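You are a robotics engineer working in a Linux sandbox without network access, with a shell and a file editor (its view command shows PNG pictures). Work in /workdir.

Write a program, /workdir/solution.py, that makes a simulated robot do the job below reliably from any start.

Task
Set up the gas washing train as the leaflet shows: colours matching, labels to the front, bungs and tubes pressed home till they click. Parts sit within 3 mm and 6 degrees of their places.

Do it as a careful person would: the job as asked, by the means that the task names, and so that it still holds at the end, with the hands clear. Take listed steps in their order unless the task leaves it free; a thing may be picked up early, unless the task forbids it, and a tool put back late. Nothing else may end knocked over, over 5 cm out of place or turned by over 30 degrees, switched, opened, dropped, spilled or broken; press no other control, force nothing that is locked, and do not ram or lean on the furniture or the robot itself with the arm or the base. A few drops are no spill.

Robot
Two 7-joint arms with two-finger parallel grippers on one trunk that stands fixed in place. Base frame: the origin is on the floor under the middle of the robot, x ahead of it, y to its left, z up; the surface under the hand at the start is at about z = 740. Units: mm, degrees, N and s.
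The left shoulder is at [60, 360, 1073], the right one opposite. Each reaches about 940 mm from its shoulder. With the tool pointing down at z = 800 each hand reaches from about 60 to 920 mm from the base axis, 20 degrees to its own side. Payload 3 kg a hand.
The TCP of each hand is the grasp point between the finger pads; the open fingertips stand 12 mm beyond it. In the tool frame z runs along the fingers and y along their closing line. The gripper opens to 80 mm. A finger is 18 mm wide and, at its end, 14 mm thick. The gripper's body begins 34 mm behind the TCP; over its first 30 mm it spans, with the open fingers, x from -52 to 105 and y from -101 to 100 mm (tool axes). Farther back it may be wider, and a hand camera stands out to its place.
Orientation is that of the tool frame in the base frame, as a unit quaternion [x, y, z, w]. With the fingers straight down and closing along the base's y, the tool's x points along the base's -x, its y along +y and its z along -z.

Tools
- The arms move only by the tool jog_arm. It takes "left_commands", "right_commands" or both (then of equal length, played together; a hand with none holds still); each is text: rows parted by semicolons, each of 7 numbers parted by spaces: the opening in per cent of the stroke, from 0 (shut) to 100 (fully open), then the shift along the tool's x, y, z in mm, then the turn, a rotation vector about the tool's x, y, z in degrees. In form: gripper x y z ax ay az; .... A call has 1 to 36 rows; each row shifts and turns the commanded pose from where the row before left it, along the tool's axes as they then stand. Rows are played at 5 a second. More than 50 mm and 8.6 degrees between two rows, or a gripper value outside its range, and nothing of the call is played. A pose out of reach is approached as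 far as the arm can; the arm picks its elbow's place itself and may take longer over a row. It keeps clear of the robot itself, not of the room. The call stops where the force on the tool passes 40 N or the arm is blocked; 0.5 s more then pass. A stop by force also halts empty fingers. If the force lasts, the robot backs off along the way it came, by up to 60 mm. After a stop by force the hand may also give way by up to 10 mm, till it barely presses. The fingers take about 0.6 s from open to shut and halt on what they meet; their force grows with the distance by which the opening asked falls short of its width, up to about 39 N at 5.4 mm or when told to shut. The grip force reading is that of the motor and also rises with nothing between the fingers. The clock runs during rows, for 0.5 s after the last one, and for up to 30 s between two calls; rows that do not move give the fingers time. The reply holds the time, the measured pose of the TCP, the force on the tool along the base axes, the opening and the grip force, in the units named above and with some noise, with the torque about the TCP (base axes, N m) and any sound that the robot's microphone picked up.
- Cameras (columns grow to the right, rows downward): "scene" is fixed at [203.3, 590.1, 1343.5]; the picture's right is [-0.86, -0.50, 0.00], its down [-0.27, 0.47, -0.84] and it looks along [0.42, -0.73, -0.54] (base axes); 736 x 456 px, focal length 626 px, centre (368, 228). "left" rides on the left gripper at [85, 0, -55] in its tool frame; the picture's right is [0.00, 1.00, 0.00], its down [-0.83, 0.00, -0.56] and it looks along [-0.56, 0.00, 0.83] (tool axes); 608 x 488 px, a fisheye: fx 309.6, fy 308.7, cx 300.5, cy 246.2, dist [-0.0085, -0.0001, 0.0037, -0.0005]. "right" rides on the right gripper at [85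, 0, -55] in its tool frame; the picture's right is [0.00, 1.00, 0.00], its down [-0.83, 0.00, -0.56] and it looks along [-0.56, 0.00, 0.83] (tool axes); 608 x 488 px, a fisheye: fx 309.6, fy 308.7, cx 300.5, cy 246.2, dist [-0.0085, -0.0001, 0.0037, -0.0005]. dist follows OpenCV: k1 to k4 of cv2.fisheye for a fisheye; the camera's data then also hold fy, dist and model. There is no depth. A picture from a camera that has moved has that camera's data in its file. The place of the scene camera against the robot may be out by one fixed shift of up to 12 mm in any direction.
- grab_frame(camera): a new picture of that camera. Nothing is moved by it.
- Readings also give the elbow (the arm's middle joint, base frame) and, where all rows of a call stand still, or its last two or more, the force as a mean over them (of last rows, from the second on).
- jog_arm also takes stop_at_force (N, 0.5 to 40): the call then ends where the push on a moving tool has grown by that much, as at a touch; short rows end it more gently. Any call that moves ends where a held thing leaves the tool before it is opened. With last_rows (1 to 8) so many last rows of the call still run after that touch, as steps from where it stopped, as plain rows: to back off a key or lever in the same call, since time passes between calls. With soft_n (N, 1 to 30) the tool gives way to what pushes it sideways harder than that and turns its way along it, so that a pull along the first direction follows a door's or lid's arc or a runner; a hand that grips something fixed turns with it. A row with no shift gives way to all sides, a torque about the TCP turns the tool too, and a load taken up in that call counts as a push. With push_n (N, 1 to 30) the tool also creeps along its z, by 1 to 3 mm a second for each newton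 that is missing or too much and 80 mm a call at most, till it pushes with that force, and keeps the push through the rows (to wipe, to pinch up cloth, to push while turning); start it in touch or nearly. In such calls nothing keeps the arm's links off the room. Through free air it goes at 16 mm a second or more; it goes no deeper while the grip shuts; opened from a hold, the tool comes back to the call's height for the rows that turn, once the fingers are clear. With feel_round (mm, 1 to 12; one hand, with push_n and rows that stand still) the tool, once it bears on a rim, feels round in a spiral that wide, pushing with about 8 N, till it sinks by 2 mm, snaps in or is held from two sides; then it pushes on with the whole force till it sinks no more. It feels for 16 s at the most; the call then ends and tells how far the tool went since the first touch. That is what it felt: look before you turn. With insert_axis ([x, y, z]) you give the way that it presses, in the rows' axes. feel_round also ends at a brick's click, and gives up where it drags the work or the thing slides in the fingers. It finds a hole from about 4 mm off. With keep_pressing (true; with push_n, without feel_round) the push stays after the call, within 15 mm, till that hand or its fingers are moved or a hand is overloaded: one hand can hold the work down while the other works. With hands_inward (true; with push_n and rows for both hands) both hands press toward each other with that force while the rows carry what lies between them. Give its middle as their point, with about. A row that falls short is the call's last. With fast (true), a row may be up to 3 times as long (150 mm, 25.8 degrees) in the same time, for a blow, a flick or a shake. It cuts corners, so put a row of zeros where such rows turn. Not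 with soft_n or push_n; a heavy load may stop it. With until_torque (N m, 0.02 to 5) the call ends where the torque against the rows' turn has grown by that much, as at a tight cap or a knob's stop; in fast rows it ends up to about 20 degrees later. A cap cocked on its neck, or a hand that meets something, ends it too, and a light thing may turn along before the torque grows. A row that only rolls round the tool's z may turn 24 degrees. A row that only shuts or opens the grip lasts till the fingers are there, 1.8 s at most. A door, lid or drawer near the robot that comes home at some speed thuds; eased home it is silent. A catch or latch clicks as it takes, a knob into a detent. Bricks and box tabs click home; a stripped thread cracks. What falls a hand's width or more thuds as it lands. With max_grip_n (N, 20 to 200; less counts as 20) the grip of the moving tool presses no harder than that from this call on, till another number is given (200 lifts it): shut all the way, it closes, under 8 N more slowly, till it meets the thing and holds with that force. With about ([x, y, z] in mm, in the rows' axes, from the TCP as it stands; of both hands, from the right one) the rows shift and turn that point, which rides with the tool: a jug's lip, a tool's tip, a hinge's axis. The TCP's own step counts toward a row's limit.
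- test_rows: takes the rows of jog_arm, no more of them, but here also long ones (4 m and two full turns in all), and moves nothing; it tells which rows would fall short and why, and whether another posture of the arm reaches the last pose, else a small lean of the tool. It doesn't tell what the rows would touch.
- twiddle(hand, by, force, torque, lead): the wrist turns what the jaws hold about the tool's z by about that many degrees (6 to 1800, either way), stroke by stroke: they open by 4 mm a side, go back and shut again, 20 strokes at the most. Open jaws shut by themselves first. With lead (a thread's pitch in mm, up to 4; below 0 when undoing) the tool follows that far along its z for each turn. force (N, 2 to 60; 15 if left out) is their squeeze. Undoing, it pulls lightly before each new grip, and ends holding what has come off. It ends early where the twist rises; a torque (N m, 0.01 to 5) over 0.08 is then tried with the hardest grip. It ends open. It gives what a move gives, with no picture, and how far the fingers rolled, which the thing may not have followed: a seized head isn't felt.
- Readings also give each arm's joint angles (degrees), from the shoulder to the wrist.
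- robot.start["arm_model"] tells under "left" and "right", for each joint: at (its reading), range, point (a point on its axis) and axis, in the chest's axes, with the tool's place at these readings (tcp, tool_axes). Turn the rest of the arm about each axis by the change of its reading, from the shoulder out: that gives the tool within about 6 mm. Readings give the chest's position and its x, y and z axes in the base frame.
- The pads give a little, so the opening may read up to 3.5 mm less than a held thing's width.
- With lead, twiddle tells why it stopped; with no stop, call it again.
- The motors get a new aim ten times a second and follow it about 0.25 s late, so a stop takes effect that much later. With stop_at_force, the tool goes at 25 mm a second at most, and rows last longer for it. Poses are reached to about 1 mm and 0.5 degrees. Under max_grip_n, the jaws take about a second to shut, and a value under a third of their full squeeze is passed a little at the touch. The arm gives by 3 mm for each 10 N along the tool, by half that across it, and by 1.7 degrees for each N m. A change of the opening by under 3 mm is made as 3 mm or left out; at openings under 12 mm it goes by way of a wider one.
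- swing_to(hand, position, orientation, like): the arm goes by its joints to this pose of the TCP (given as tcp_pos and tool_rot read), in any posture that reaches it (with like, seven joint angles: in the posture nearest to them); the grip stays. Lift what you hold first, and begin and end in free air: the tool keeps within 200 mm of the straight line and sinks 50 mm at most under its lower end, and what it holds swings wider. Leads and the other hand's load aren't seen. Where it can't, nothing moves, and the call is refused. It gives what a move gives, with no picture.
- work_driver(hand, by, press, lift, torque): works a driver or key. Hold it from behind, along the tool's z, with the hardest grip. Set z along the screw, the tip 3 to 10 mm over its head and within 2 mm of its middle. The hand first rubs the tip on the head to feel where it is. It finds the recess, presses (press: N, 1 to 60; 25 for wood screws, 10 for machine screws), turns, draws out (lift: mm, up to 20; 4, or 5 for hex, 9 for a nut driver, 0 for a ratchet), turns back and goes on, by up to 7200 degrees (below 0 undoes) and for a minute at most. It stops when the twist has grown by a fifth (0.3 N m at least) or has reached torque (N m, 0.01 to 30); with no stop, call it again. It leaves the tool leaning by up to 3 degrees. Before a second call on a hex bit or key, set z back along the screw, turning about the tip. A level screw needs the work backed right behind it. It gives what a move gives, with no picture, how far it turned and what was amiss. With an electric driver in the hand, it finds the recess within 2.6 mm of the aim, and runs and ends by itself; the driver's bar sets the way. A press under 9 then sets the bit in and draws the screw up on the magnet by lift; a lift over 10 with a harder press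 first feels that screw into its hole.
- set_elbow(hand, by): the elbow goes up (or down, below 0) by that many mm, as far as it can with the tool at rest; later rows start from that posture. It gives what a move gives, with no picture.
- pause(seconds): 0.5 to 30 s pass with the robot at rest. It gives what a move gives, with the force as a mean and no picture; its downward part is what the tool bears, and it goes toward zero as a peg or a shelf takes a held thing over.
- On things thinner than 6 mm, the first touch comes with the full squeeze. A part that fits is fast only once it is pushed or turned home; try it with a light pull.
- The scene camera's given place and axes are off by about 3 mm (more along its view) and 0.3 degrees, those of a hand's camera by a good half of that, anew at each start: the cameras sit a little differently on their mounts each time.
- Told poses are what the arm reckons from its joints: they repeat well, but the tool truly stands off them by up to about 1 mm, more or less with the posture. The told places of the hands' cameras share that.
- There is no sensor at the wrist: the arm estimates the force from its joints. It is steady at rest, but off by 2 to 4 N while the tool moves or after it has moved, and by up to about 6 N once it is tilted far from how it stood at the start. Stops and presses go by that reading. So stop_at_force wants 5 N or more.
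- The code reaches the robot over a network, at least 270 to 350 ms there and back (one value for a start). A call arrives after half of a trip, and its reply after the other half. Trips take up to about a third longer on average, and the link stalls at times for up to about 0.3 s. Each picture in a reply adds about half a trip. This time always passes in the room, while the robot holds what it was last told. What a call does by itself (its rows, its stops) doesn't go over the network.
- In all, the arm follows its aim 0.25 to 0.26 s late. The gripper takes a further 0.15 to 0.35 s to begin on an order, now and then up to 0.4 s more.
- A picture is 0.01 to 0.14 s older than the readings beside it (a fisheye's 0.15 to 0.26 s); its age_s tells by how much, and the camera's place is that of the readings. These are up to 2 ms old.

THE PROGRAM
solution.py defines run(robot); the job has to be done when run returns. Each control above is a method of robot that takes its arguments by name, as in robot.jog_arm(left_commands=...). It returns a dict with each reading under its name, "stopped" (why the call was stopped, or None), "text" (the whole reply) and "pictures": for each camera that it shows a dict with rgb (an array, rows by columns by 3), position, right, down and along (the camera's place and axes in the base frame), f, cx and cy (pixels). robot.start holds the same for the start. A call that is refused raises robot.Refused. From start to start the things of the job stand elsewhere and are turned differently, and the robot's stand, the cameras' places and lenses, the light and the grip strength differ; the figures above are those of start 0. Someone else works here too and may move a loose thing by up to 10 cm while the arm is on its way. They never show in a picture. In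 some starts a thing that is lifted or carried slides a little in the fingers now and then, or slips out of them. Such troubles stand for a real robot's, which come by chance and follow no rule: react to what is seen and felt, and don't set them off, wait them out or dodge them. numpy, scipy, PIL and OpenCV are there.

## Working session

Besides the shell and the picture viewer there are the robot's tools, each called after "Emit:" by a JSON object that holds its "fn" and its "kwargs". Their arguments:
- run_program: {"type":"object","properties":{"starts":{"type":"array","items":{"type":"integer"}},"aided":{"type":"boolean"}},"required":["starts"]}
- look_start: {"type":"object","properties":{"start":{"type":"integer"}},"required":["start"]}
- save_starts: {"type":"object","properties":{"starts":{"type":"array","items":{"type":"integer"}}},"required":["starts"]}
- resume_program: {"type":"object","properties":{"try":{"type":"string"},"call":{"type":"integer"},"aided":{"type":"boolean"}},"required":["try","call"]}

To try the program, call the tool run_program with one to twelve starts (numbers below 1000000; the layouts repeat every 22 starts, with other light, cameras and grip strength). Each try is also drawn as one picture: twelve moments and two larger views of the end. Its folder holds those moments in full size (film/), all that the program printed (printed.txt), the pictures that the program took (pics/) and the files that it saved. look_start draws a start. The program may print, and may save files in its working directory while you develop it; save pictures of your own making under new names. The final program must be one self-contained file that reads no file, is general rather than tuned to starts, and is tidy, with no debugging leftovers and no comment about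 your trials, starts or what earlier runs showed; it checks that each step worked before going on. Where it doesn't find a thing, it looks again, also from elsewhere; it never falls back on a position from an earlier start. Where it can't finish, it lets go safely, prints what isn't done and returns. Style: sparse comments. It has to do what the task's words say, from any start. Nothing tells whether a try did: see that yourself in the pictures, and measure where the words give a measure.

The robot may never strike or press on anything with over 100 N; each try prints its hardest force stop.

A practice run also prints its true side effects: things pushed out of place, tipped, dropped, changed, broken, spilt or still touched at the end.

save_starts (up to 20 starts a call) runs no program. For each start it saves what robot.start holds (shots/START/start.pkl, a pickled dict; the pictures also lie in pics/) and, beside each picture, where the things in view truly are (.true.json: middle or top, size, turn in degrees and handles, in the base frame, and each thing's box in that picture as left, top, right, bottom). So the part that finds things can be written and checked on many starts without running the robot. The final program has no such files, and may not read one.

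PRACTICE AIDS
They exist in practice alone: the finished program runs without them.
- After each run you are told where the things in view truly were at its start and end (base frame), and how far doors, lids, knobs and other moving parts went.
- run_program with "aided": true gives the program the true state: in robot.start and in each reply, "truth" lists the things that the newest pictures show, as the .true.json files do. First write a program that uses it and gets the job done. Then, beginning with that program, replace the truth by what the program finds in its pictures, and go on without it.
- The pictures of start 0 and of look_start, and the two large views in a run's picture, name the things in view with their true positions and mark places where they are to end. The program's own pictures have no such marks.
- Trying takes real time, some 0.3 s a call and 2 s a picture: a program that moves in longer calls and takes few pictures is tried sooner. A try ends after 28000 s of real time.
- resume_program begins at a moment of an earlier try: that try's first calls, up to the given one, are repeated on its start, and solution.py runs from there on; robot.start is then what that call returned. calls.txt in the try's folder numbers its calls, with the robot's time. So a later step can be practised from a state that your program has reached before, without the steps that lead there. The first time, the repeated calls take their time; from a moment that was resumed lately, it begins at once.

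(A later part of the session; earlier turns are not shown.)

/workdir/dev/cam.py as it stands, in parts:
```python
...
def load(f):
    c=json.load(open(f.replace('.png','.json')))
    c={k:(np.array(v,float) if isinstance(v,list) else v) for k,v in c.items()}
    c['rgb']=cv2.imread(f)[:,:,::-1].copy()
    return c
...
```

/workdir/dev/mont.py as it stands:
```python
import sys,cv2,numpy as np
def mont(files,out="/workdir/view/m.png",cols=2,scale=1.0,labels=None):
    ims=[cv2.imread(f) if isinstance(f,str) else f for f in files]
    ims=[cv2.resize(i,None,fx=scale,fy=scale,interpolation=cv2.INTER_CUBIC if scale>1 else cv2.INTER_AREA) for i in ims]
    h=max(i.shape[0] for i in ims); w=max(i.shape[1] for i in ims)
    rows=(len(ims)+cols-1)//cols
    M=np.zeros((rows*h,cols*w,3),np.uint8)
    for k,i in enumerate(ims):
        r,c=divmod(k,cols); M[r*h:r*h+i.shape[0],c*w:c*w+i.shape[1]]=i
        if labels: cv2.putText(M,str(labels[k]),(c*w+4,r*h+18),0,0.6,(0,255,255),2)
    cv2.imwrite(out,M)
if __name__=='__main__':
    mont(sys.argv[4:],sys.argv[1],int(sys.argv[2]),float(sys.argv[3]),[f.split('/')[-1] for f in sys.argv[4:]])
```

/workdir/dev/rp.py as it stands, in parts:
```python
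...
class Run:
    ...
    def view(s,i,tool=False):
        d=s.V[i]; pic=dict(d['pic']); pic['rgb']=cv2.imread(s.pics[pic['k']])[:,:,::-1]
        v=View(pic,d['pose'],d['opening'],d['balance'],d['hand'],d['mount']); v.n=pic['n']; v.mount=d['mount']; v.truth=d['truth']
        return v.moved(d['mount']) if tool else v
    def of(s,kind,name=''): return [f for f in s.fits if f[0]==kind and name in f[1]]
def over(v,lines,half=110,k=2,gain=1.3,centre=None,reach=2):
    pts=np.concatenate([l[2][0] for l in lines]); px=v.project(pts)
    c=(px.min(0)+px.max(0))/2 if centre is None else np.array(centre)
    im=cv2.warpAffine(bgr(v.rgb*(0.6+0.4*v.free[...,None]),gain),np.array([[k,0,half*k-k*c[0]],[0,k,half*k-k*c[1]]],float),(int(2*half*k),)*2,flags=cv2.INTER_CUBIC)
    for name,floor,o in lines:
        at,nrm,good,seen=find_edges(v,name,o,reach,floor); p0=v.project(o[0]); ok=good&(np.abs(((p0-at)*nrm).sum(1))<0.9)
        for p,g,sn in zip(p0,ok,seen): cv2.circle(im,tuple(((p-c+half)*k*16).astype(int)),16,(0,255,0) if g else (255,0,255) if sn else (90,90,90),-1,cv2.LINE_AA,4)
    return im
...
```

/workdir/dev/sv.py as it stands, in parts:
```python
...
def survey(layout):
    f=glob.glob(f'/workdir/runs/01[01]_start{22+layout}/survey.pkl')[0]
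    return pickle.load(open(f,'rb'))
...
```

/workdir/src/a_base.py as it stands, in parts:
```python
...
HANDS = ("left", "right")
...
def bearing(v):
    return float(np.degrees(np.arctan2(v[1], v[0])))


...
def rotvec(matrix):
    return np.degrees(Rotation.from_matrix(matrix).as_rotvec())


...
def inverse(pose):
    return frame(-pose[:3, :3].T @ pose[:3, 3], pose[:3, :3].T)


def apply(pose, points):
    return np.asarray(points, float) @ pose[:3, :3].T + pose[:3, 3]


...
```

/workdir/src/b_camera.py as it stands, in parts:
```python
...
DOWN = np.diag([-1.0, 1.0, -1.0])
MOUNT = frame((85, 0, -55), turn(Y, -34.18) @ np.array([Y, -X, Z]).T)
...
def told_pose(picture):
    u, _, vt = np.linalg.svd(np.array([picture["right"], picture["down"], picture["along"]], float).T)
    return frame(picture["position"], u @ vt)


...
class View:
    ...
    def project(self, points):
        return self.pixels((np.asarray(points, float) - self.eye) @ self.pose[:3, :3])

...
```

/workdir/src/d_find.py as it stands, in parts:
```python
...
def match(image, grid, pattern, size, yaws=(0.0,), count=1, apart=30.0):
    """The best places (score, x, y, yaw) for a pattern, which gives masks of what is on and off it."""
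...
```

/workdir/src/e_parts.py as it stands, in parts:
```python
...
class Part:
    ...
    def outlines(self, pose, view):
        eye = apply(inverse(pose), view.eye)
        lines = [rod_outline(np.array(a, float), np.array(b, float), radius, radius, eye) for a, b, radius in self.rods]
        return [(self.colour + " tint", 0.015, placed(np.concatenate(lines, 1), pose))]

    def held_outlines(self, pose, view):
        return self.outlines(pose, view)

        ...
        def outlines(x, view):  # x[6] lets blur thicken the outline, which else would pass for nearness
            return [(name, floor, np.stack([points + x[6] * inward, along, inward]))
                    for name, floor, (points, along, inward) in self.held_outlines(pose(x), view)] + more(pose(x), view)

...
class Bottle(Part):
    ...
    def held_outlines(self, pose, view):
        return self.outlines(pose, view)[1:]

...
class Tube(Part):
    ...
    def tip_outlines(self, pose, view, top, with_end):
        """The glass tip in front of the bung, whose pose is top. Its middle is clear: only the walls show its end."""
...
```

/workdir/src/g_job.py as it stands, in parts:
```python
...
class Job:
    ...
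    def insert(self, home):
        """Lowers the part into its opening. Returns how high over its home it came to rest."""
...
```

```bash
cd /workdir && ./lg 024_start65 552 572 150; ./lg 024_start62 297 312 170; ls runs | tr '\n' ' '
```

```text
552 jog l  p[791.3,222.3,910.0] w33.2 F[1.2,0.4,0.2]  
#553 refit drying tube 3 [791.3 222.1 826.0 y-89.5 l0.0] 0.82 0.92 T[791,223,848] y-91 l0
554 jog l stop=9 p[791.1,222.5,884.3] w33.2 F[0.7,0.2,0.8]  
555 jog l  p[791.1,222.4,884.8] w17.1 F[0.4,0.3,1.2]  
556 jog l stop=14 p[791.2,222.6,928.6] w17.1 F[0.5,-0.3,0.9]  
557 jog l  p[732.7,132.6,948.3] w17.1 F[2.1,1.2,2.3]  
558 jog l  p[673.6,40.7,966.9] w17.1 F[0.1,0.0,1.2]  
559 jog l  p[645.1,-4.0,976.4] w17.1 F[1.2,0.8,2.3]  
561 jog l  p[625.9,-77.3,976.3] w17.1 F[1.6,-0.7,0.7]  
#562 held drying tube 2 [-0.1,0.0,-0.0,-0.3,-1.5,-0.0] tip [-2.5,0.5,-0.0] 0.19
#562 held drying tube 2 [-0.3,0.0,-0.1,-0.1,-5.1,-0.0] tip [-8.6,0.1,-0.4] 0.19
#562 held drying tube 2 [-0.0,0.0,-0.0,-1.8,-0.2,0.0] tip [-0.3,3.0,-0.0] 0.17
#562 held drying tube 2 [0.0,0.0,-0.0,-1.5,5.1,0.1] tip [9.0,2.6,-0.5] 0.35
#562 home drying tube [636.2 -41.9 844.0 y-89.9 l0.0] vs tray [-1.1,-0.9]
563 jog l  p[651.3,-28.5,956.7] w17.1 F[1.8,0.8,0.5]  
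#564 held drying tube 1 [0.2,-0.0,0.0,0.7,3.1,-0.1] tip [5.6,-1.2,-0.6] 0.38
#564 held drying tube 1 [0.1,-0.0,0.0,0.9,2.0,-0.1] tip [3.7,-1.6,-0.4] 0.37
#564 held drying tube 1 [-0.0,-0.0,-0.0,0.8,-0.9,-0.1] tip [-1.7,-1.5,0.2] 0.35
#564 held drying tube 1 [-0.1,-0.0,-0.0,1.6,-1.5,-0.1] tip [-3.1,-3.2,0.3] 0.36
#564 held drying tube 1 [0.1,0.0,0.0,0.0,1.1,-0.0] tip [2.0,-0.0,-0.3] 0.34
#564 held drying tube 1 [-0.0,-0.0,-0.0,0.9,-0.0,-0.1] tip [-0.1,-1.8,0.0] 0.36
#564 held drying tube 1 [0.0,-0.0,0.0,0.3,0.6,-0.0] tip [1.2,-0.5,-0.2] 0.12
#564 held drying tube 1 [0.0,-0.0,0.0,0.6,1.0,-0.1] tip [2.1,-1.2,-0.3] 0.14
#564 home drying tube [636.1 -41.9 844.0 y-89.9 l0.0] vs tray [-1.1,-1.0]
565 jog l  p[652.9,-27.8,957.3] w17.1 F[0.9,0.1,0.7]  
#566 held drying tube 1 [0.2,-0.0,0.0,0.6,2.6,-0.1] tip [4.6,-1.1,-0.8] 0.20
#566 held drying tube 1 [0.1,-0.0,0.0,1.2,1.3,-0.2] tip [2.4,-2.3,-0.4] 0.20
#566 held drying tube 1 [-0.1,-0.0,-0.0,1.3,-1.1,-0.2] tip [-2.1,-2.5,0.3] 0.20
#566 held drying tube 1 [-0.3,0.0,-0.0,-2.1,-6.2,0.3] tip [-12.5,4.2,1.2] 0.14
#566 !!! TROUBLE the drying tube slid in the fingers
567 jog l stop=14 p[652.6,-27.8,992.4] w17.1 F[0.1,1.4,0.8]  
568 jog l  p[707.6,72.0,984.9] w17.1 F[1.8,-0.5,0.9]  
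569 jog l  p[763.1,171.8,976.8] w17.1 F[0.8,-0.7,1.5]  
570 jog l  p[791.0,222.5,972.7] w17.1 F[0.8,0.0,0.7]  
571 jog l stop=8 p[790.3,223.2,893.4] w17.1 F[1.2,0.9,0.9]  
572 jog l  p[791.1,223.3,893.8] w28.2 F[1.3,1.3,0.9]  
297 jog r  p[584.8,98.5,951.5] w0.0 F[2.6,-0.5,-0.4]  
#297 === MOVE thistle funnel left fit 4.93 tool [583.6 301.6 759.8 y80.3 l141.7] to [588.4 148.2 909.8 y155.8 l133.0] cpu60
298 jog r  p[442.7,-350.5,1102.5] w0.0 F[3.1,2.1,-0.3]  
299 jog l  p[558.0,358.4,829.1] w80.0 F[2.3,-1.8,-0.1]  
301 jog l  p[631.2,340.9,830.0] w80.0 F[0.9,-2.0,-1.4]  
#302 refit thistle funnel 2 [599.4 365.4 750.1 y-103.8 l85.0] 0.53 1.00 T[600,364,750] y163 l85
303 jog l  p[631.0,341.3,830.2] w47.0 F[1.6,-1.8,-1.4]  
304 jog l  p[578.2,287.8,829.7] w47.0 F[2.0,-3.4,-0.7]  
305 jog l  p[583.8,287.0,804.6] w47.0 F[0.9,-1.3,4.8] STOP5 the force on the tool passed its limit at 51 N (the readings are from after the  
#306 refit thistle funnel 3 [599.3 365.4 750.1 y-103.9 l85.0] 0.49 0.92 T[600,364,750] y163 l85
307 jog l stop=9 p[583.9,287.2,805.1] w46.7 F[1.4,-4.1,3.8] STOP3 force
#307 !!! TROUBLE the hand met something at the thistle funnel
308 jog l  p[583.4,287.0,805.9] w57.0 F[2.1,-3.9,1.1]  
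309 jog l stop=14 p[576.8,274.3,873.1] w57.0 F[2.4,-1.6,-0.7]  
310 jog l  p[437.7,351.5,1098.2] w57.0 F[0.9,-2.5,-0.2]  
311 jog l  p[481.6,329.2,990.6] w80.0 F[-0.1,-3.0,-0.5]  
002_start1 004_start12 005_start12 006_start13 007_start12 008_start12 009_start17 010_start22 010_start23 010_start24 010_start25 010_start26 010_start27 010_start28 010_start29 010_start30 010_start31 010_start32 011_start33 011_start34 011_start35 011_start36 011_start37 011_start38 011_start39 011_start40 011_start41 011_start42 011_start43 012_start21 013_start21 014_start14 014_start21 015_start21 016_start21 017_start21 018_start21 019_start21 020_start47 020_start48 021_start47 022_start44 022_start45 022_start46 022_start49 022_start50 022_start51 022_start52 022_start64 023_start53 023_start54 023_start55 023_start56 023_start57 023_start58 024_start59 024_start60 024_start61 024_start62 024_start63 024_start65 024_start67 024_start74 
```

```bash
cd /workdir && export OMP_NUM_THREADS=1 OPENBLAS_NUM_THREADS=1; cat > /tmp/a.py <<'E'
import sys; sys.path.insert(0,'/workdir/dev')
from rp import *
ims=[]
for run in ('024_start65','024_start60','024_start59','024_start63'):
    r=Run(run); part=r.parts['drying tube']
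    fs=r.of('held','drying')
    f=fs[0]
    row=[]
    for i in f[2]:
        v=r.view(i,True)
        row.append(over(v,part.held_outlines(inverse(f[4][0]),v),half=70,k=2))
    print(run,f[4][1],[round(x[4][1],2) for x in fs][:12], np.round(rotvec(f[3][:3,:3]@DOWN),0))
    ims.append(np.hstack(row))
cv2.imwrite('view/m.png',np.vstack([np.hstack(ims[:2]),np.hstack(ims[2:])]))
E
python3 /tmp/a.py
```

```text
024_start65 0.1875 [np.float64(0.19), np.float64(0.19), np.float64(0.17), np.float64(0.35), np.float64(0.38), np.float64(0.37), np.float64(0.35), np.float64(0.36), np.float64(0.34), np.float64(0.36), np.float64(0.12), np.float64(0.14)] [ -0.  -0. -90.]
024_start60 0.9166666666666666 [np.float64(0.92), np.float64(0.89), np.float64(0.76), np.float64(0.92), np.float64(0.94), np.float64(0.83), np.float64(0.85), np.float64(0.95), np.float64(0.93), np.float64(0.92), np.float64(0.95), np.float64(0.95)] [  0.   0. -30.]
024_start59 0.6666666666666666 [np.float64(0.67), np.float64(0.68), np.float64(0.55), np.float64(0.66), np.float64(0.67)] [  0.  -0. 150.]
024_start63 0.9166666666666666 [np.float64(0.92), np.float64(0.9), np.float64(0.91)] [  0.   0. -30.]
```

View /workdir/view/m.png

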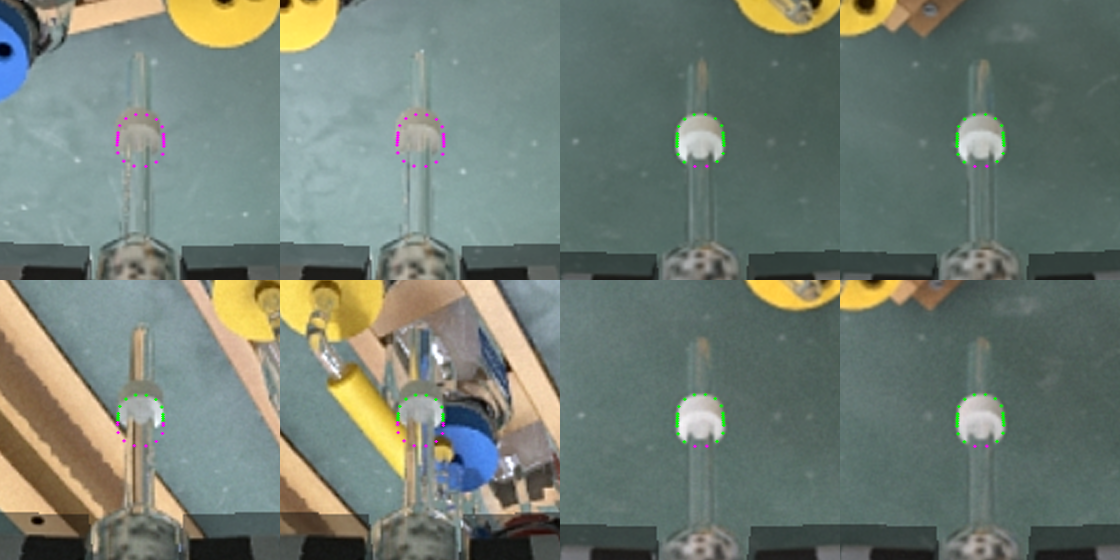

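```bash
cd /workdir && export OMP_NUM_THREADS=1 OPENBLAS_NUM_THREADS=1; cat > /tmp/a.py <<'E'
import glob,re,json
for f in sorted(glob.glob('/workdir/runs/02[0-4]*/log.txt')):
    for l in open(f):
        m=re.match(r'#(\d+) held (.*) (\d) (\[.*?\]) tip (\[.*?\]) ([\d.]+)',l)
        if m:
            d=json.loads(m[4]); t=json.loads(m[5])
            if float(m[6])>0.45 and (max(map(abs,d[:3]))>2.2 or max(map(abs,d[3:]))>4): print(f.split('/')[-2],l.strip()[:120])
E
python3 /tmp/a.py | head -40; ./lg 024_start60 395 470 130 | grep -E "^#" | grep -v "home" | head -50
```

```text
020_start47 #295 held thistle funnel 2 [-0.0, -0.0, 3.7, -0.1, -4.7, 0.1] tip [-8.4, 0.3, 11.7] 0.56
020_start47 #353 held thistle funnel 2 [0.2, -0.1, 4.2, -1.7, -4.3, 1.6] tip [-7.9, 5.7, 11.0] 0.52
020_start47 #448 held thistle funnel 1 [3.1, -0.0, 1.5, -0.1, -5.1, 0.1] tip [-7.8, 0.2, 8.3] 0.49
020_start47 #458 held thistle funnel 1 [3.2, 0.0, 1.2, -0.0, -5.1, 0.0] tip [-8.4, 0.0, 7.5] 0.48
022_start45 #198 held red bung 2 [3.2, -0.1, -1.9, -0.6, -0.4, -2.7] tip [3.1, -0.1, -1.9] 0.92
022_start45 #200 held red bung 1 [-2.9, -0.1, 2.7, 0.3, 1.0, 1.9] tip [-2.9, -0.0, 2.7] 0.74
022_start45 #272 held yellow bung 2 [-1.5, -0.0, 0.1, -0.1, 5.4, 0.4] tip [-1.1, -0.0, 0.3] 0.90
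022_start50 #228 held yellow bung 2 [-1.4, -0.0, 0.3, -0.4, 5.5, 0.7] tip [-1.1, -0.0, 0.5] 0.94
022_start50 #441 held drying tube 1 [-0.4, -0.0, -0.1, -1.6, -5.4, 0.3] tip [-8.5, 2.5, 1.6] 0.53
022_start50 #441 held drying tube 1 [-0.0, -0.0, -0.1, -0.2, 5.6, 0.1] tip [8.4, 0.4, -1.7] 0.53
022_start50 #451 held drying tube 1 [0.2, -0.0, -0.0, -0.2, 5.3, 0.1] tip [8.2, 0.4, -1.6] 0.50
022_start50 #461 held drying tube 1 [-0.6, 0.0, -0.1, -0.3, -6.7, 0.0] tip [-10.7, 0.4, 2.3] 0.48
022_start50 #463 held drying tube 1 [-0.4, 0.0, -0.1, 0.0, -4.2, -0.0] tip [-6.7, -0.0, 1.2] 0.58
022_start50 #463 held drying tube 1 [0.3, -0.0, 0.0, -0.2, 4.4, 0.1] tip [6.9, 0.3, -1.3] 0.58
022_start50 #473 held drying tube 1 [-0.4, 0.0, -0.1, -1.7, -4.5, 0.3] tip [-7.2, 2.7, 1.5] 0.50
022_start50 #473 held drying tube 1 [0.2, -0.0, 0.0, -0.2, 4.4, 0.0] tip [6.8, 0.2, -1.4] 0.49
022_start64 #483 held drying tube 2 [-0.3, -0.0, -0.1, 0.4, -4.5, 0.0] tip [-7.3, -0.7, -0.3] 0.60
023_start53 #116 held red bottle 2 [-0.9, -0.0, 1.8, -0.9, 9.4, -0.0] tip [8.1, 0.9, -0.7] 0.68
023_start53 #118 held red bottle 1 [0.5, -0.1, -0.4, 0.5, -8.8, -0.1] tip [-8.1, -0.5, 1.7] 1.00
023_start53 #127 held red bottle 2 [0.6, -0.0, -0.6, 0.5, -10.3, -0.2] tip [-9.5, -0.6, 1.7] 0.97
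023_start53 #338 held yellow bung 2 [-0.1, -0.0, -0.0, -0.4, 4.9, 1.1] tip [0.1, -0.0, -0.0] 0.70
023_start53 #348 held yellow bung 2 [-0.1, -0.0, -1.0, -0.6, 7.7, -0.2] tip [0.3, -0.0, -1.0] 0.72
023_start54 #149 held red bung 2 [-0.2, 0.0, -0.2, 0.6, -3.5, -4.6] tip [-0.3, -0.0, -0.2] 0.76
023_start54 #211 held yellow bung 2 [-0.1, -0.1, 0.5, 0.2, -1.0, -5.3] tip [-0.1, -0.1, 0.5] 0.85
023_start55 #319 held blue link tube 2 [-0.1, 0.0, -0.2, 5.3, 8.0, -0.3] tip [14.6, -10.0, -5.8] 0.58
023_start55 #656 held yellow link tube 2 [0.3, -0.0, -1.1, -5.9, 5.8, 0.8] tip [10.4, 11.3, -8.8] 0.66
023_start57 #648 held drying tube 2 [-0.3, -0.0, -0.1, 0.3, -4.8, 0.0] tip [-7.8, -0.5, -0.4] 0.50
024_start59 #187 held blue bung 2 [0.2, -0.3, 2.0, 0.3, 4.4, -1.2] tip [0.3, -0.3, 2.0] 0.65
024_start59 #399 held drying tube 1 [-0.1, 0.0, -0.1, -0.1, 4.4, -0.0] tip [6.7, 0.1, 0.1] 0.55
024_start62 #201 held red bung 2 [-0.1, -0.1, -1.0, 0.5, 8.8, 0.7] tip [0.2, -0.1, -1.0] 0.67
024_start63 #277 held blue link tube 2 [1.4, -0.0, -0.3, -4.8, 0.2, -0.3] tip [1.7, 8.8, -0.8] 0.60
024_start74 #232 held blue bung 2 [-0.2, -0.1, 1.0, 0.1, -2.8, -8.0] tip [-0.3, -0.1, 1.0] 0.76
024_start74 #234 held blue bung 1 [-0.0, -0.0, -0.4, -0.3, 2.4, 5.1] tip [0.1, 0.0, -0.4] 0.76
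#396 held yellow link tube 2 [1.0,-0.0,-0.4,0.0,0.9,0.5] tip [2.8,0.2,-1.0] 0.59
#398 held yellow link tube 1 [0.1,-0.0,0.2,-1.0,-0.7,-0.6] tip [-1.2,1.4,0.7] 0.68
#398 held yellow link tube 1 [0.1,-0.0,-0.1,-0.1,0.1,-0.1] tip [0.2,0.1,-0.1] 0.65
#401 lower 1.53
#406 lower 1.20
#421 press True 891.70 ['snap']
#423 === MOVE thistle funnel right aside 3.82 tool [872.2 -124.5 764.0 y107.9 l162.0] to [486.1 -180.2 764.0 y-133.0 l162.0] cpu79
#427 refit thistle funnel 2 [872.6 -60.4 750.1 y-91.0 l85.0] 0.62 0.96 T[873,-60,749] y163 l85
#431 refit thistle funnel 3 [872.5 -60.4 750.1 y-91.2 l85.0] 0.61 1.00 T[873,-60,749] y163 l85
#442 lower 0.25
#444 === MOVE thistle funnel left fit 0.90 tool [484.6 -178.4 757.0 y-150.0 l138.0] to [636.6 150.1 907.5 y-0.2 l137.0] cpu84
#450 refit thistle funnel 2 [433.5 -214.6 750.1 y38.3 l85.0] 0.62 1.00 T[435,-214,749] y-70 l85
#454 refit thistle funnel 3 [433.5 -214.6 750.1 y38.3 l85.0] 0.64 0.92 T[435,-214,749] y-70 l85
#468 held thistle funnel 2 [-0.6,0.0,1.0,0.6,-0.6,-0.6] tip [-1.8,-2.1,2.0] 0.74
#470 held thistle funnel 1 [-0.0,-0.2,-0.2,0.5,0.7,0.9] tip [1.3,0.2,-1.4] 0.66
#470 held thistle funnel 1 [-0.2,-0.1,-0.1,0.2,0.6,0.2] tip [0.9,0.0,-1.2] 0.71
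```

```bash
cd /workdir && ./lg 024_start60 466 640 150 | grep -E "^#|stop=7" | grep -v "held" | sed -E 's/ w[0-9.]+ / /' | head -60
```

```text
#468 home thistle funnel [635.3 150.1 844.0 y-90.2 l0.0] vs tray [-0.2,0.2]
#470 home thistle funnel [634.5 147.6 844.0 y-90.2 l0.0] vs tray [-1.0,-2.3]
473 jog l stop=7 p[636.0,147.1,985.1] F[-1.1,0.8,0.1] STOP7 force
#473 lower 77.53
#474 lower 77.43
#480 home thistle funnel [634.1 147.5 844.0 y-90.2 l0.0] vs tray [-1.4,-2.4]
#482 home thistle funnel [633.8 147.3 844.0 y-90.2 l0.0] vs tray [-1.7,-2.6]
484 jog l stop=7 p[634.0,147.1,985.0] F[-2.0,-0.1,0.2] STOP7 force
#484 lower 77.33
#485 lower 77.23
#490 home thistle funnel [634.3 147.2 844.0 y-90.2 l0.0] vs tray [-1.2,-2.6]
#492 home thistle funnel [634.0 147.1 844.0 y-90.2 l0.0] vs tray [-1.5,-2.8]
494 jog l stop=7 p[640.3,147.3,985.3] F[-1.2,-0.7,0.2] STOP8 force
#494 lower 77.31
#495 lower 77.31
#500 home thistle funnel [634.3 147.3 844.0 y-90.2 l0.0] vs tray [-1.3,-2.5]
#502 home thistle funnel [634.2 147.2 844.0 y-90.2 l0.0] vs tray [-1.4,-2.7]
505 jog l stop=7 p[639.4,145.0,991.1] F[-2.1,0.9,1.0] STOP5 force
#505 lower 83.02
#506 lower 82.92
#511 home thistle funnel [633.8 147.3 844.0 y-90.2 l0.0] vs tray [-1.8,-2.6]
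#513 home thistle funnel [634.4 147.4 844.0 y-90.2 l0.0] vs tray [-1.2,-2.4]
516 jog l stop=7 p[638.8,148.6,908.8] F[-0.9,0.6,1.6] STOP31 force
#516 lower 0.51
#522 press True 907.30 ['snap']
#524 === MOVE drying tube left fit 0.00 tool [776.5 205.9 885.0 y61.7 l180.0] to [635.5 -41.8 903.0 y44.8 l180.0] cpu97
#528 refit drying tube 2 [774.9 206.9 826.0 y-88.3 l0.0] 0.77 0.92 T[774,209,848] y-88 l0
#532 refit drying tube 3 [774.8 206.9 826.0 y-88.3 l0.0] 0.81 0.92 T[774,209,848] y-88 l0
#544 home drying tube [635.8 -43.3 844.0 y-90.2 l0.0] vs tray [0.9,-2.2]
#546 home drying tube [636.1 -43.0 844.0 y-90.2 l0.0] vs tray [1.2,-1.9]
548 jog l stop=7 p[636.5,-43.2,931.6] F[-0.2,-0.2,3.0] STOP10 force
#548 lower 29.17
#549 lower 28.27
#555 home drying tube [636.1 -43.5 844.0 y-90.2 l0.0] vs tray [1.1,-2.4]
#558 home drying tube [636.1 -43.4 844.0 y-90.2 l0.0] vs tray [1.1,-2.2]
561 jog l stop=7 p[634.2,-46.0,932.5] F[-1.0,-1.4,0.3] STOP10 force
#561 lower 29.84
#562 lower 29.74
#568 home drying tube [636.1 -43.5 844.0 y-90.2 l0.0] vs tray [1.1,-2.3]
#571 home drying tube [635.6 -43.5 844.0 y-90.2 l0.0] vs tray [0.7,-2.4]
574 jog l stop=7 p[636.9,-42.8,932.5] F[-0.4,-0.3,1.9] STOP8 force
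#574 lower 29.68
#575 lower 29.58
#581 home drying tube [636.2 -44.2 844.0 y-90.2 l0.0] vs tray [1.2,-3.0]
#584 home drying tube [636.2 -43.5 844.0 y-90.2 l0.0] vs tray [1.2,-2.4]
587 jog l stop=7 p[636.7,-47.3,932.3] F[-0.9,-0.2,-0.1] STOP8 force
#587 lower 29.41
#588 lower 29.41
#594 home drying tube [635.8 -43.9 844.0 y-90.2 l0.0] vs tray [0.8,-2.8]
#597 home drying tube [635.4 -43.4 844.0 y-90.2 l0.0] vs tray [0.5,-2.2]
599 jog l stop=7 p[633.6,-43.7,903.8] F[-1.8,-1.9,2.8] STOP18 force
#599 lower 0.89
#607 press True 902.40 ['snap']
```

```bash
cd /workdir && export OMP_NUM_THREADS=1 OPENBLAS_NUM_THREADS=1; cat > /tmp/a.py <<'E'
import sys; sys.path.insert(0,'/workdir/dev')
from rp import *
np.set_printoptions(precision=1,suppress=True,linewidth=150)
ims=[]
r=Run('024_start60')
for name,ks in (('thistle funnel',(1,3)),('drying tube',(1,3))):
  part=r.parts[name]; bung=part.seats[-1][0]
  hs=r.of('home',name)
  for k in ks:
    h=hs[k]; i=h[2][0]; v=r.view(i); bp=dict(h[5])[bung.name]
    g=[f for f in r.of('held',name) if f[2]==[i]][-1]
    pose=v.pose@inverse(v.mount)@inverse(g[4][0])
    lines=bung.outlines(bp,v,(part.seats[-1][1],))+part.tip_outlines(pose,v,bp,True)+part.held_outlines(pose,v)
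    ims.append(over(v,lines,half=55,k=5,centre=v.project([apply(pose,part.tip)])[0]+(0,10)))
    print(name,bp[:3,3],bearing(bp[:,0]),apply(pose,part.tip),g[4][1],v.truth.get(bung.name,{}).get('centre'),v.truth.get(bung.name,{}).get('yaw'))
print(r.V[0]['mount']-MOUNT, r.V[-1]['hand'])
cv2.imwrite('view/m.png',np.vstack([np.hstack(ims[:2]),np.hstack(ims[2:])]))
E
python3 /tmp/a.py
```

```text
thistle funnel [634.5 147.6 844. ] -92.77554561394713 [656.6 155.3 855.6] 0.7108433734939759 [635.0, 150.0, 831.0] -91.0
thistle funnel [633.8 147.3 844. ] -92.99336552813621 [651.6 154.9 855.8] 0.6790123456790124 [635.0, 150.0, 831.0] -91.0
drying tube [636. -32. 844.] -89.1611666594459 [655.2 -29.5 856.6] 0.7619047619047619 [636.0, -29.0, 831.0] -90.0
drying tube [635.9 -32.4 844. ] -89.36079101248097 [655.1 -29.9 856.2] 0.8333333333333334 [635.0, -30.0, 831.0] -89.0
[[-0.   0.   0.   0.8]
 [-0.  -0.   0.  -0. ]
 [-0.   0.  -0.   0.2]
 [ 0.   0.   0.   0. ]] left
```

View /workdir/view/m.png

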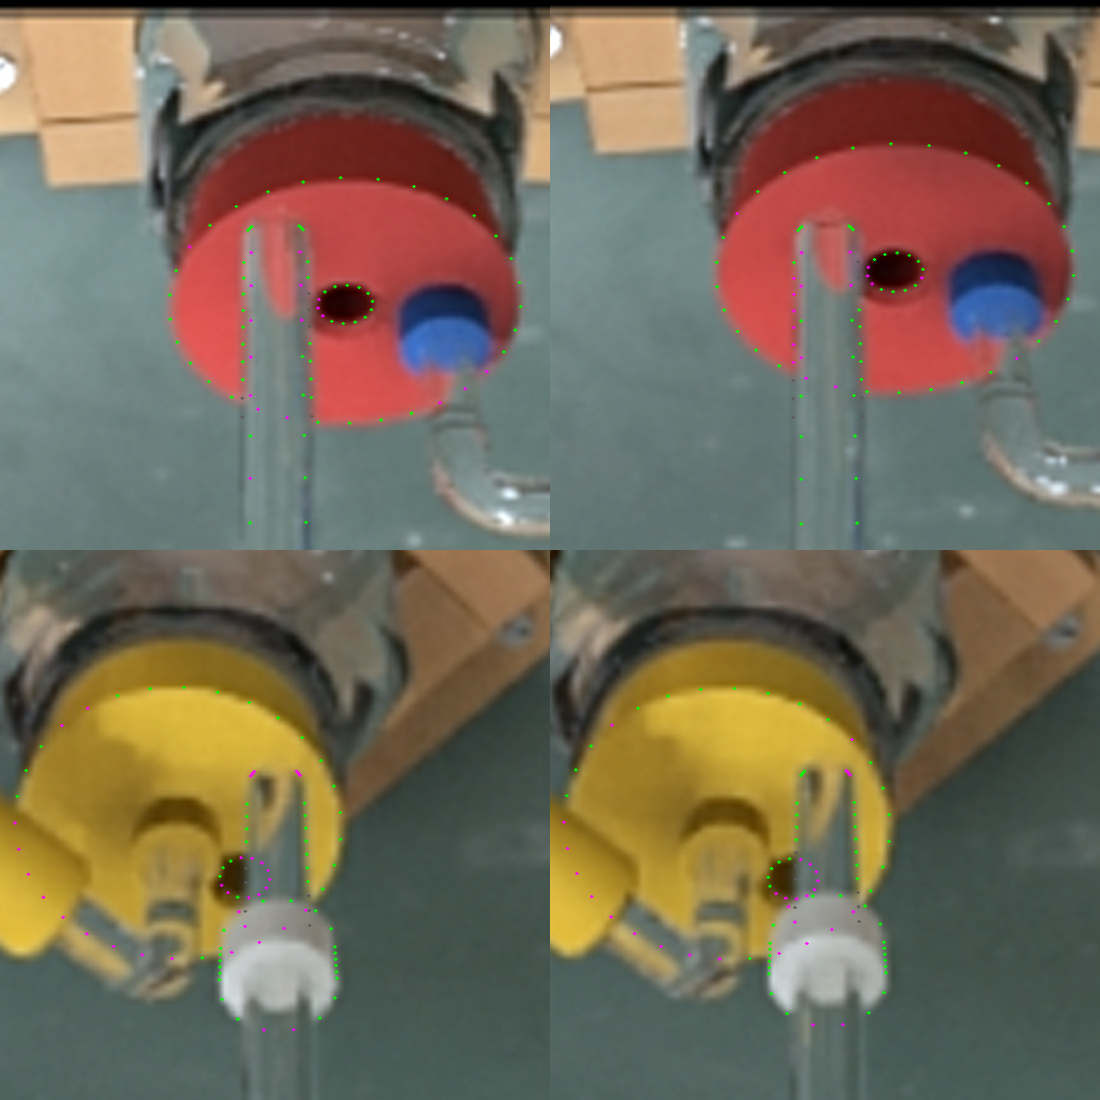

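```bash
cd /workdir && export OMP_NUM_THREADS=1 OPENBLAS_NUM_THREADS=1; ./lg 024_start60 464 484 150 | cut -c1-130;  cat > /tmp/a.py <<'E'
import sys; sys.path.insert(0,'/workdir/dev')
from rp import *
np.set_printoptions(precision=1,suppress=True,linewidth=150)
r=Run('024_start60')
for d in r.V:
    if 464<d['pic']['n']<484: t=d['pose']@inverse(d['mount']); print(d['pic']['n'],t[:3,3],d['pic'].get('age_s'))
E
python3 /tmp/a.py
```

```text
464 jog l  p[616.1,75.3,1031.1] w28.8 F[-1.1,0.3,-1.0]  
465 jog l  p[636.8,112.8,1054.2] w28.8 F[-1.9,-1.5,-0.5]  
467 jog l  p[636.1,187.3,1030.2] w28.8 F[-1.2,-0.3,-1.1]  
#468 held thistle funnel 2 [-0.6,0.0,1.0,0.6,-0.6,-0.6] tip [-1.8,-2.1,2.0] 0.74
#468 home thistle funnel [635.3 150.1 844.0 y-90.2 l0.0] vs tray [-0.2,0.2]
469 jog l  p[655.7,158.1,996.9] w28.8 F[-1.9,-0.6,0.4]  
#470 held thistle funnel 1 [-0.0,-0.2,-0.2,0.5,0.7,0.9] tip [1.3,0.2,-1.4] 0.66
#470 held thistle funnel 1 [-0.2,-0.1,-0.1,0.2,0.6,0.2] tip [0.9,0.0,-1.2] 0.71
#470 home thistle funnel [634.5 147.6 844.0 y-90.2 l0.0] vs tray [-1.0,-2.3]
471 jog l  p[637.0,146.7,991.8] w28.8 F[-1.4,0.5,-1.3]  
472 jog l  p[636.0,147.3,991.9] w28.8 F[-1.2,0.9,-2.1]  
473 jog l stop=7 p[636.0,147.1,985.1] w28.8 F[-1.1,0.8,0.1] STOP7 force
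#473 lower 77.53
474 jog l stop=12 p[636.4,146.9,985.0] w28.8 F[-1.6,1.1,0.3] STOP5 force
#474 lower 77.43
475 jog l stop=14 p[635.8,147.6,1000.3] w28.8 F[-1.3,-0.3,-1.8]  
476 jog l  p[577.0,125.9,1000.6] w28.8 F[-1.4,0.7,-0.7]  
477 jog l  p[637.7,112.3,1054.7] w28.8 F[-0.9,0.0,-1.3]  
479 jog l  p[636.7,188.3,1028.9] w28.8 F[-2.4,-0.2,-3.0]  
#480 held thistle funnel 2 [-0.6,0.3,1.1,-0.7,-0.5,-1.0] tip [-1.6,-0.1,2.0] 0.78
#480 home thistle funnel [634.1 147.5 844.0 y-90.2 l0.0] vs tray [-1.4,-2.4]
481 jog l  p[654.1,157.3,997.3] w28.8 F[-1.6,0.1,-1.6]  
#482 held thistle funnel 1 [-0.1,0.0,-0.7,-0.0,1.5,-0.1] tip [2.6,-0.0,-3.1] 0.67
#482 held thistle funnel 1 [0.2,-0.0,0.1,0.1,-0.7,0.2] tip [-1.1,0.0,1.3] 0.68
#482 home thistle funnel [633.8 147.3 844.0 y-90.2 l0.0] vs tray [-1.7,-2.6]
483 jog l  p[634.4,147.2,992.0] w28.8 F[-1.3,0.1,-2.0]  
484 jog l stop=7 p[634.0,147.1,985.0] w28.8 F[-2.0,-0.1,0.2] STOP7 force
#484 lower 77.33
466 [ 636.3  110.5 1054.3] 0.222
468 [ 636.4  185.6 1030. ] 0.219
470 [655.7 156.2 997.2] 0.225
478 [ 637.9  110.2 1053.9] 0.229
480 [ 636.8  186.5 1029.3] 0.209
482 [653.6 155.3 997.5] 0.22
```

```bash
cd /workdir && export OMP_NUM_THREADS=1 OPENBLAS_NUM_THREADS=1; cat > /tmp/a.py <<'E'
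import sys,re,json; sys.path.insert(0,'/workdir/dev')
from rp import *
np.set_printoptions(precision=2,suppress=True,linewidth=150)
for run in ('024_start60','024_start59','024_start63','024_start74','024_start67'):
    r=Run(run); pos={}
    for l in open(r.dir+'/log.txt'):
        m=re.match(r'(\d+) t\S+ \w+ (\w) .*?p(\[.*?\])',l)
        if m: pos[int(m[1])]=(m[2],json.loads(m[3]))
    for hand in HANDS:
        A=[];B=[]
        for d in r.V:
            n=d['pic']['n']
            if d['hand']==hand and n-1 in pos and pos[n-1][0]==hand[0]:
                t=d['pose']@inverse(d['mount']); A.append(np.hstack([np.eye(3),t[:3,:3]])); B.append(t[:3,3]-pos[n-1][1])
        A=np.vstack(A);B=np.concatenate(B)
        x=np.linalg.lstsq(A,B,rcond=None)[0]
        print(run,hand,len(B)//3,'base',x[:3],'tool',x[3:],'res',(A@x-B).std().round(2),'raw',B.reshape(-1,3).std(0), 'mount',(r.V[[d['hand'] for d in r.V].index(hand)]['mount']-MOUNT)[:3,3])
E
python3 /tmp/a.py; cat start0/pics/000_left.json
```

```text
024_start60 left 89 base [ 0.06 -0.95  0.44] tool [0.41 1.12 0.27] res 0.31 raw [0.73 0.96 0.36] mount [ 0.83 -0.03  0.22]
024_start60 right 38 base [ 0.24  0.29 -0.05] tool [-0.07 -0.66  0.18] res 0.37 raw [0.47 0.55 0.49] mount [-1.34 -0.21  2.72]
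024_start59 left 35 base [  0.04   0.77 -12.28] tool [  0.18  -0.67 -12.13] res 0.31 raw [0.47 0.57 0.37] mount [-0.58  0.97  0.01]
024_start59 right 46 base [-0.2  -0.39  0.22] tool [-0.2   0.43  0.15] res 0.31 raw [0.39 0.44 0.33] mount [ 0.27  0.46 -0.8 ]
024_start63 left 46 base [ 0.85 -0.57  0.42] tool [0.94 0.76 0.52] res 0.3 raw [0.85 0.64 0.51] mount [-0.04 -0.18  0.74]
024_start63 right 38 base [-0.08  0.57  0.2 ] tool [-0.23 -0.44  0.11] res 0.27 raw [0.35 0.4  0.32] mount [ 0.91  0.83 -1.51]
024_start74 left 40 base [-0.58 -0.56  0.33] tool [-0.62  0.67  0.39] res 0.3 raw [0.65 0.68 0.39] mount [-3.46 -0.43  3.89]
024_start74 right 41 base [ 0.44 -0.07  0.66] tool [ 0.45 -0.1   0.69] res 0.26 raw [0.39 0.34 0.29] mount [ 0.7  -0.85 -1.04]
024_start67 left 25 base [-0.69  0.01  0.34] tool [-0.72 -0.11  0.29] res 0.23 raw [0.42 0.43 0.26] mount [-0.07 -0.5  -3.42]
024_start67 right 67 base [ 0.31 -0.31  0.35] tool [0.41 0.12 0.29] res 0.28 raw [0.38 0.39 0.33] mount [2.15 1.27 1.45]
{"position": [558.6, 262.2, 1132.1], "right": [-0.001, 1.0, -0.0014], "down": [0.8272, 0.0017, 0.5618], "along": [0.5618, -0.0006, -0.8272], "f": 309.6, "cx": 300.5, "cy": 246.2, "fy": 308.7, "dist": [-0.0085, -0.0001, 0.0037, -0.0005], "model": "fisheye", "age_s": 0.221}
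```

```bash
cd /workdir && export OMP_NUM_THREADS=1 OPENBLAS_NUM_THREADS=1; cat dev/sv.py; cat > /tmp/a.py <<'E'
import sys,re,json; sys.path.insert(0,'/workdir/dev')
from rp import *
np.set_printoptions(precision=2,suppress=True,linewidth=150)
for f in sorted(glob.glob('/workdir/runs/010*/survey.pkl'))[:6]:
    start,shots,truth=pickle.load(open(f,'rb'))
    for hand in HANDS:
        P=[];Rr=[];Rt=[]
        for h,pic,pose,w in shots:
            if h==hand:
                t=told_pose(pic)@inverse(MOUNT); P.append(t[:3,3]-pose[:3,3]); Rr.append(rotvec(t[:3,:3]@pose[:3,:3].T)); Rt.append(rotvec(pose[:3,:3].T@t[:3,:3]))
        print(hand[0],len(P),'pos',np.mean(P,0),np.std(P,0),'rot base',np.mean(Rr,0),np.std(Rr,0),'tool',np.std(Rt,0))
E
python3 /tmp/a.py
```

```text
import pickle, glob, sys, json
sys.path.insert(0,'/workdir'); sys.path.insert(0,'/workdir/dev')
import numpy as np, cv2
from mont import mont
def survey(layout):
    f=glob.glob(f'/workdir/runs/01[01]_start{22+layout}/survey.pkl')[0]
    return pickle.load(open(f,'rb'))
import os
def src(*names):
    import glob
    g={}
    for f in sorted(glob.glob('/workdir/src/*.py')):
        exec(compile(open(f).read(),f,'exec'),g)
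    return g
G=src(); globals().update({k:v for k,v in G.items() if not k.startswith('__')})
def views(layout):
    st,out,truth=survey(layout)
    for f in glob.glob(f'/workdir/shots/{layout}/pics/*.true.json'):
        for t in json.load(open(f))['things']: truth.setdefault(t['name'],t)
    res=[]
    for h in HANDS:
        pics=[o for o in out if o[0]==h]
        cf=f'/workdir/dev/cache/m{layout}{h}.npy'
        if not os.path.exists(cf): np.save(cf,calibrate_mount([o[1] for o in pics[:3]],pics[0][3]))
        m=np.load(cf)
        p0=frame(st[h+'_tcp_pos'],Rotation.from_quat(st[h+'_tool_rot']).as_matrix())
        tm=inverse(p0)@told_pose(st['pictures'][h])
        bal=white_balance([o[1] for o in pics[:2]])
        res+=[View(o[1],told_pose(o[1])@inverse(tm)@m,o[3],bal,h) for o in pics]
    return res,truth
def bgr(rgb,gain=1.3): return np.clip(rgb[:,:,::-1]*gain,0,255).astype(np.uint8).copy()
def draw(v,lines,centre=None,half=70,k=4,gain=1.3):
    pts=np.concatenate([l[2][0] for l in lines]); px=v.project(pts)
    c=(px.min(0)+px.max(0))/2 if centre is None else centre
    M=np.array([[k,0,half*k-k*c[0]],[0,k,half*k-k*c[1]]],float)
    im=cv2.warpAffine(bgr(v.rgb,gain),M,(2*half*k,2*half*k),flags=cv2.INTER_CUBIC)
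    for p in px: cv2.circle(im,tuple(((p-c+half)*k*16).astype(int)),20,(255,0,255),-1,cv2.LINE_AA,4)
    return im
l 7 pos [0.58 0.59 0.25] [0.28 0.28 0.38] rot base [-0.11 -0.14  0.06] [0.12 0.1  0.1 ] tool [0.17 0.11 0.1 ]
r 7 pos [-0.32 -0.19 -0.07] [0.31 0.27 0.38] rot base [-0.03 -0.15 -0.04] [0.11 0.14 0.14] tool [0.12 0.15 0.14]
l 7 pos [-0.68 -0.04  0.2 ] [0.41 0.18 0.48] rot base [ 0.09 -0.04 -0.1 ] [0.08 0.08 0.07] tool [0.1  0.07 0.07]
r 7 pos [ 0.41 -0.29  0.31] [0.32 0.37 0.35] rot base [ 0.11 -0.08 -0.17] [0.11 0.11 0.1 ] tool [0.14 0.08 0.1 ]
l 7 pos [-0.02  0.72  0.25] [0.18 0.24 0.19] rot base [ 0.1  -0.05  0.06] [0.05 0.15 0.02] tool [0.14 0.12 0.02]
r 7 pos [-0.35 -0.21  0.13] [0.11 0.32 0.26] rot base [ 0.11 -0.03  0.  ] [0.06 0.09 0.07] tool [0.07 0.07 0.07]
l 7 pos [-0.32 -0.64  0.23] [0.31 0.25 0.28] rot base [-0.11 -0.03  0.03] [0.09 0.14 0.14] tool [0.11 0.09 0.14]
r 7 pos [ 0.29  0.16 -0.  ] [0.26 0.39 0.19] rot base [ 0.   -0.04 -0.1 ] [0.13 0.12 0.11] tool [0.12 0.1  0.11]
l 7 pos [ 0.51 -0.49  0.13] [0.17 0.31 0.29] rot base [-0.09 -0.05  0.01] [0.11 0.1  0.08] tool [0.11 0.06 0.08]
r 7 pos [-0.02  0.42  0.11] [0.21 0.15 0.24] rot base [-0.05 -0.05 -0.06] [0.05 0.12 0.02] tool [0.04 0.14 0.02]
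l 7 pos [ 0.25 -0.84  0.52] [0.2  0.17 0.19] rot base [ 0.02 -0.08  0.04] [0.06 0.17 0.06] tool [0.1  0.12 0.06]
r 7 pos [0.19 0.44 0.19] [0.17 0.25 0.31] rot base [ 0.05 -0.11 -0.03] [0.11 0.1  0.08] tool [0.13 0.08 0.08]
```

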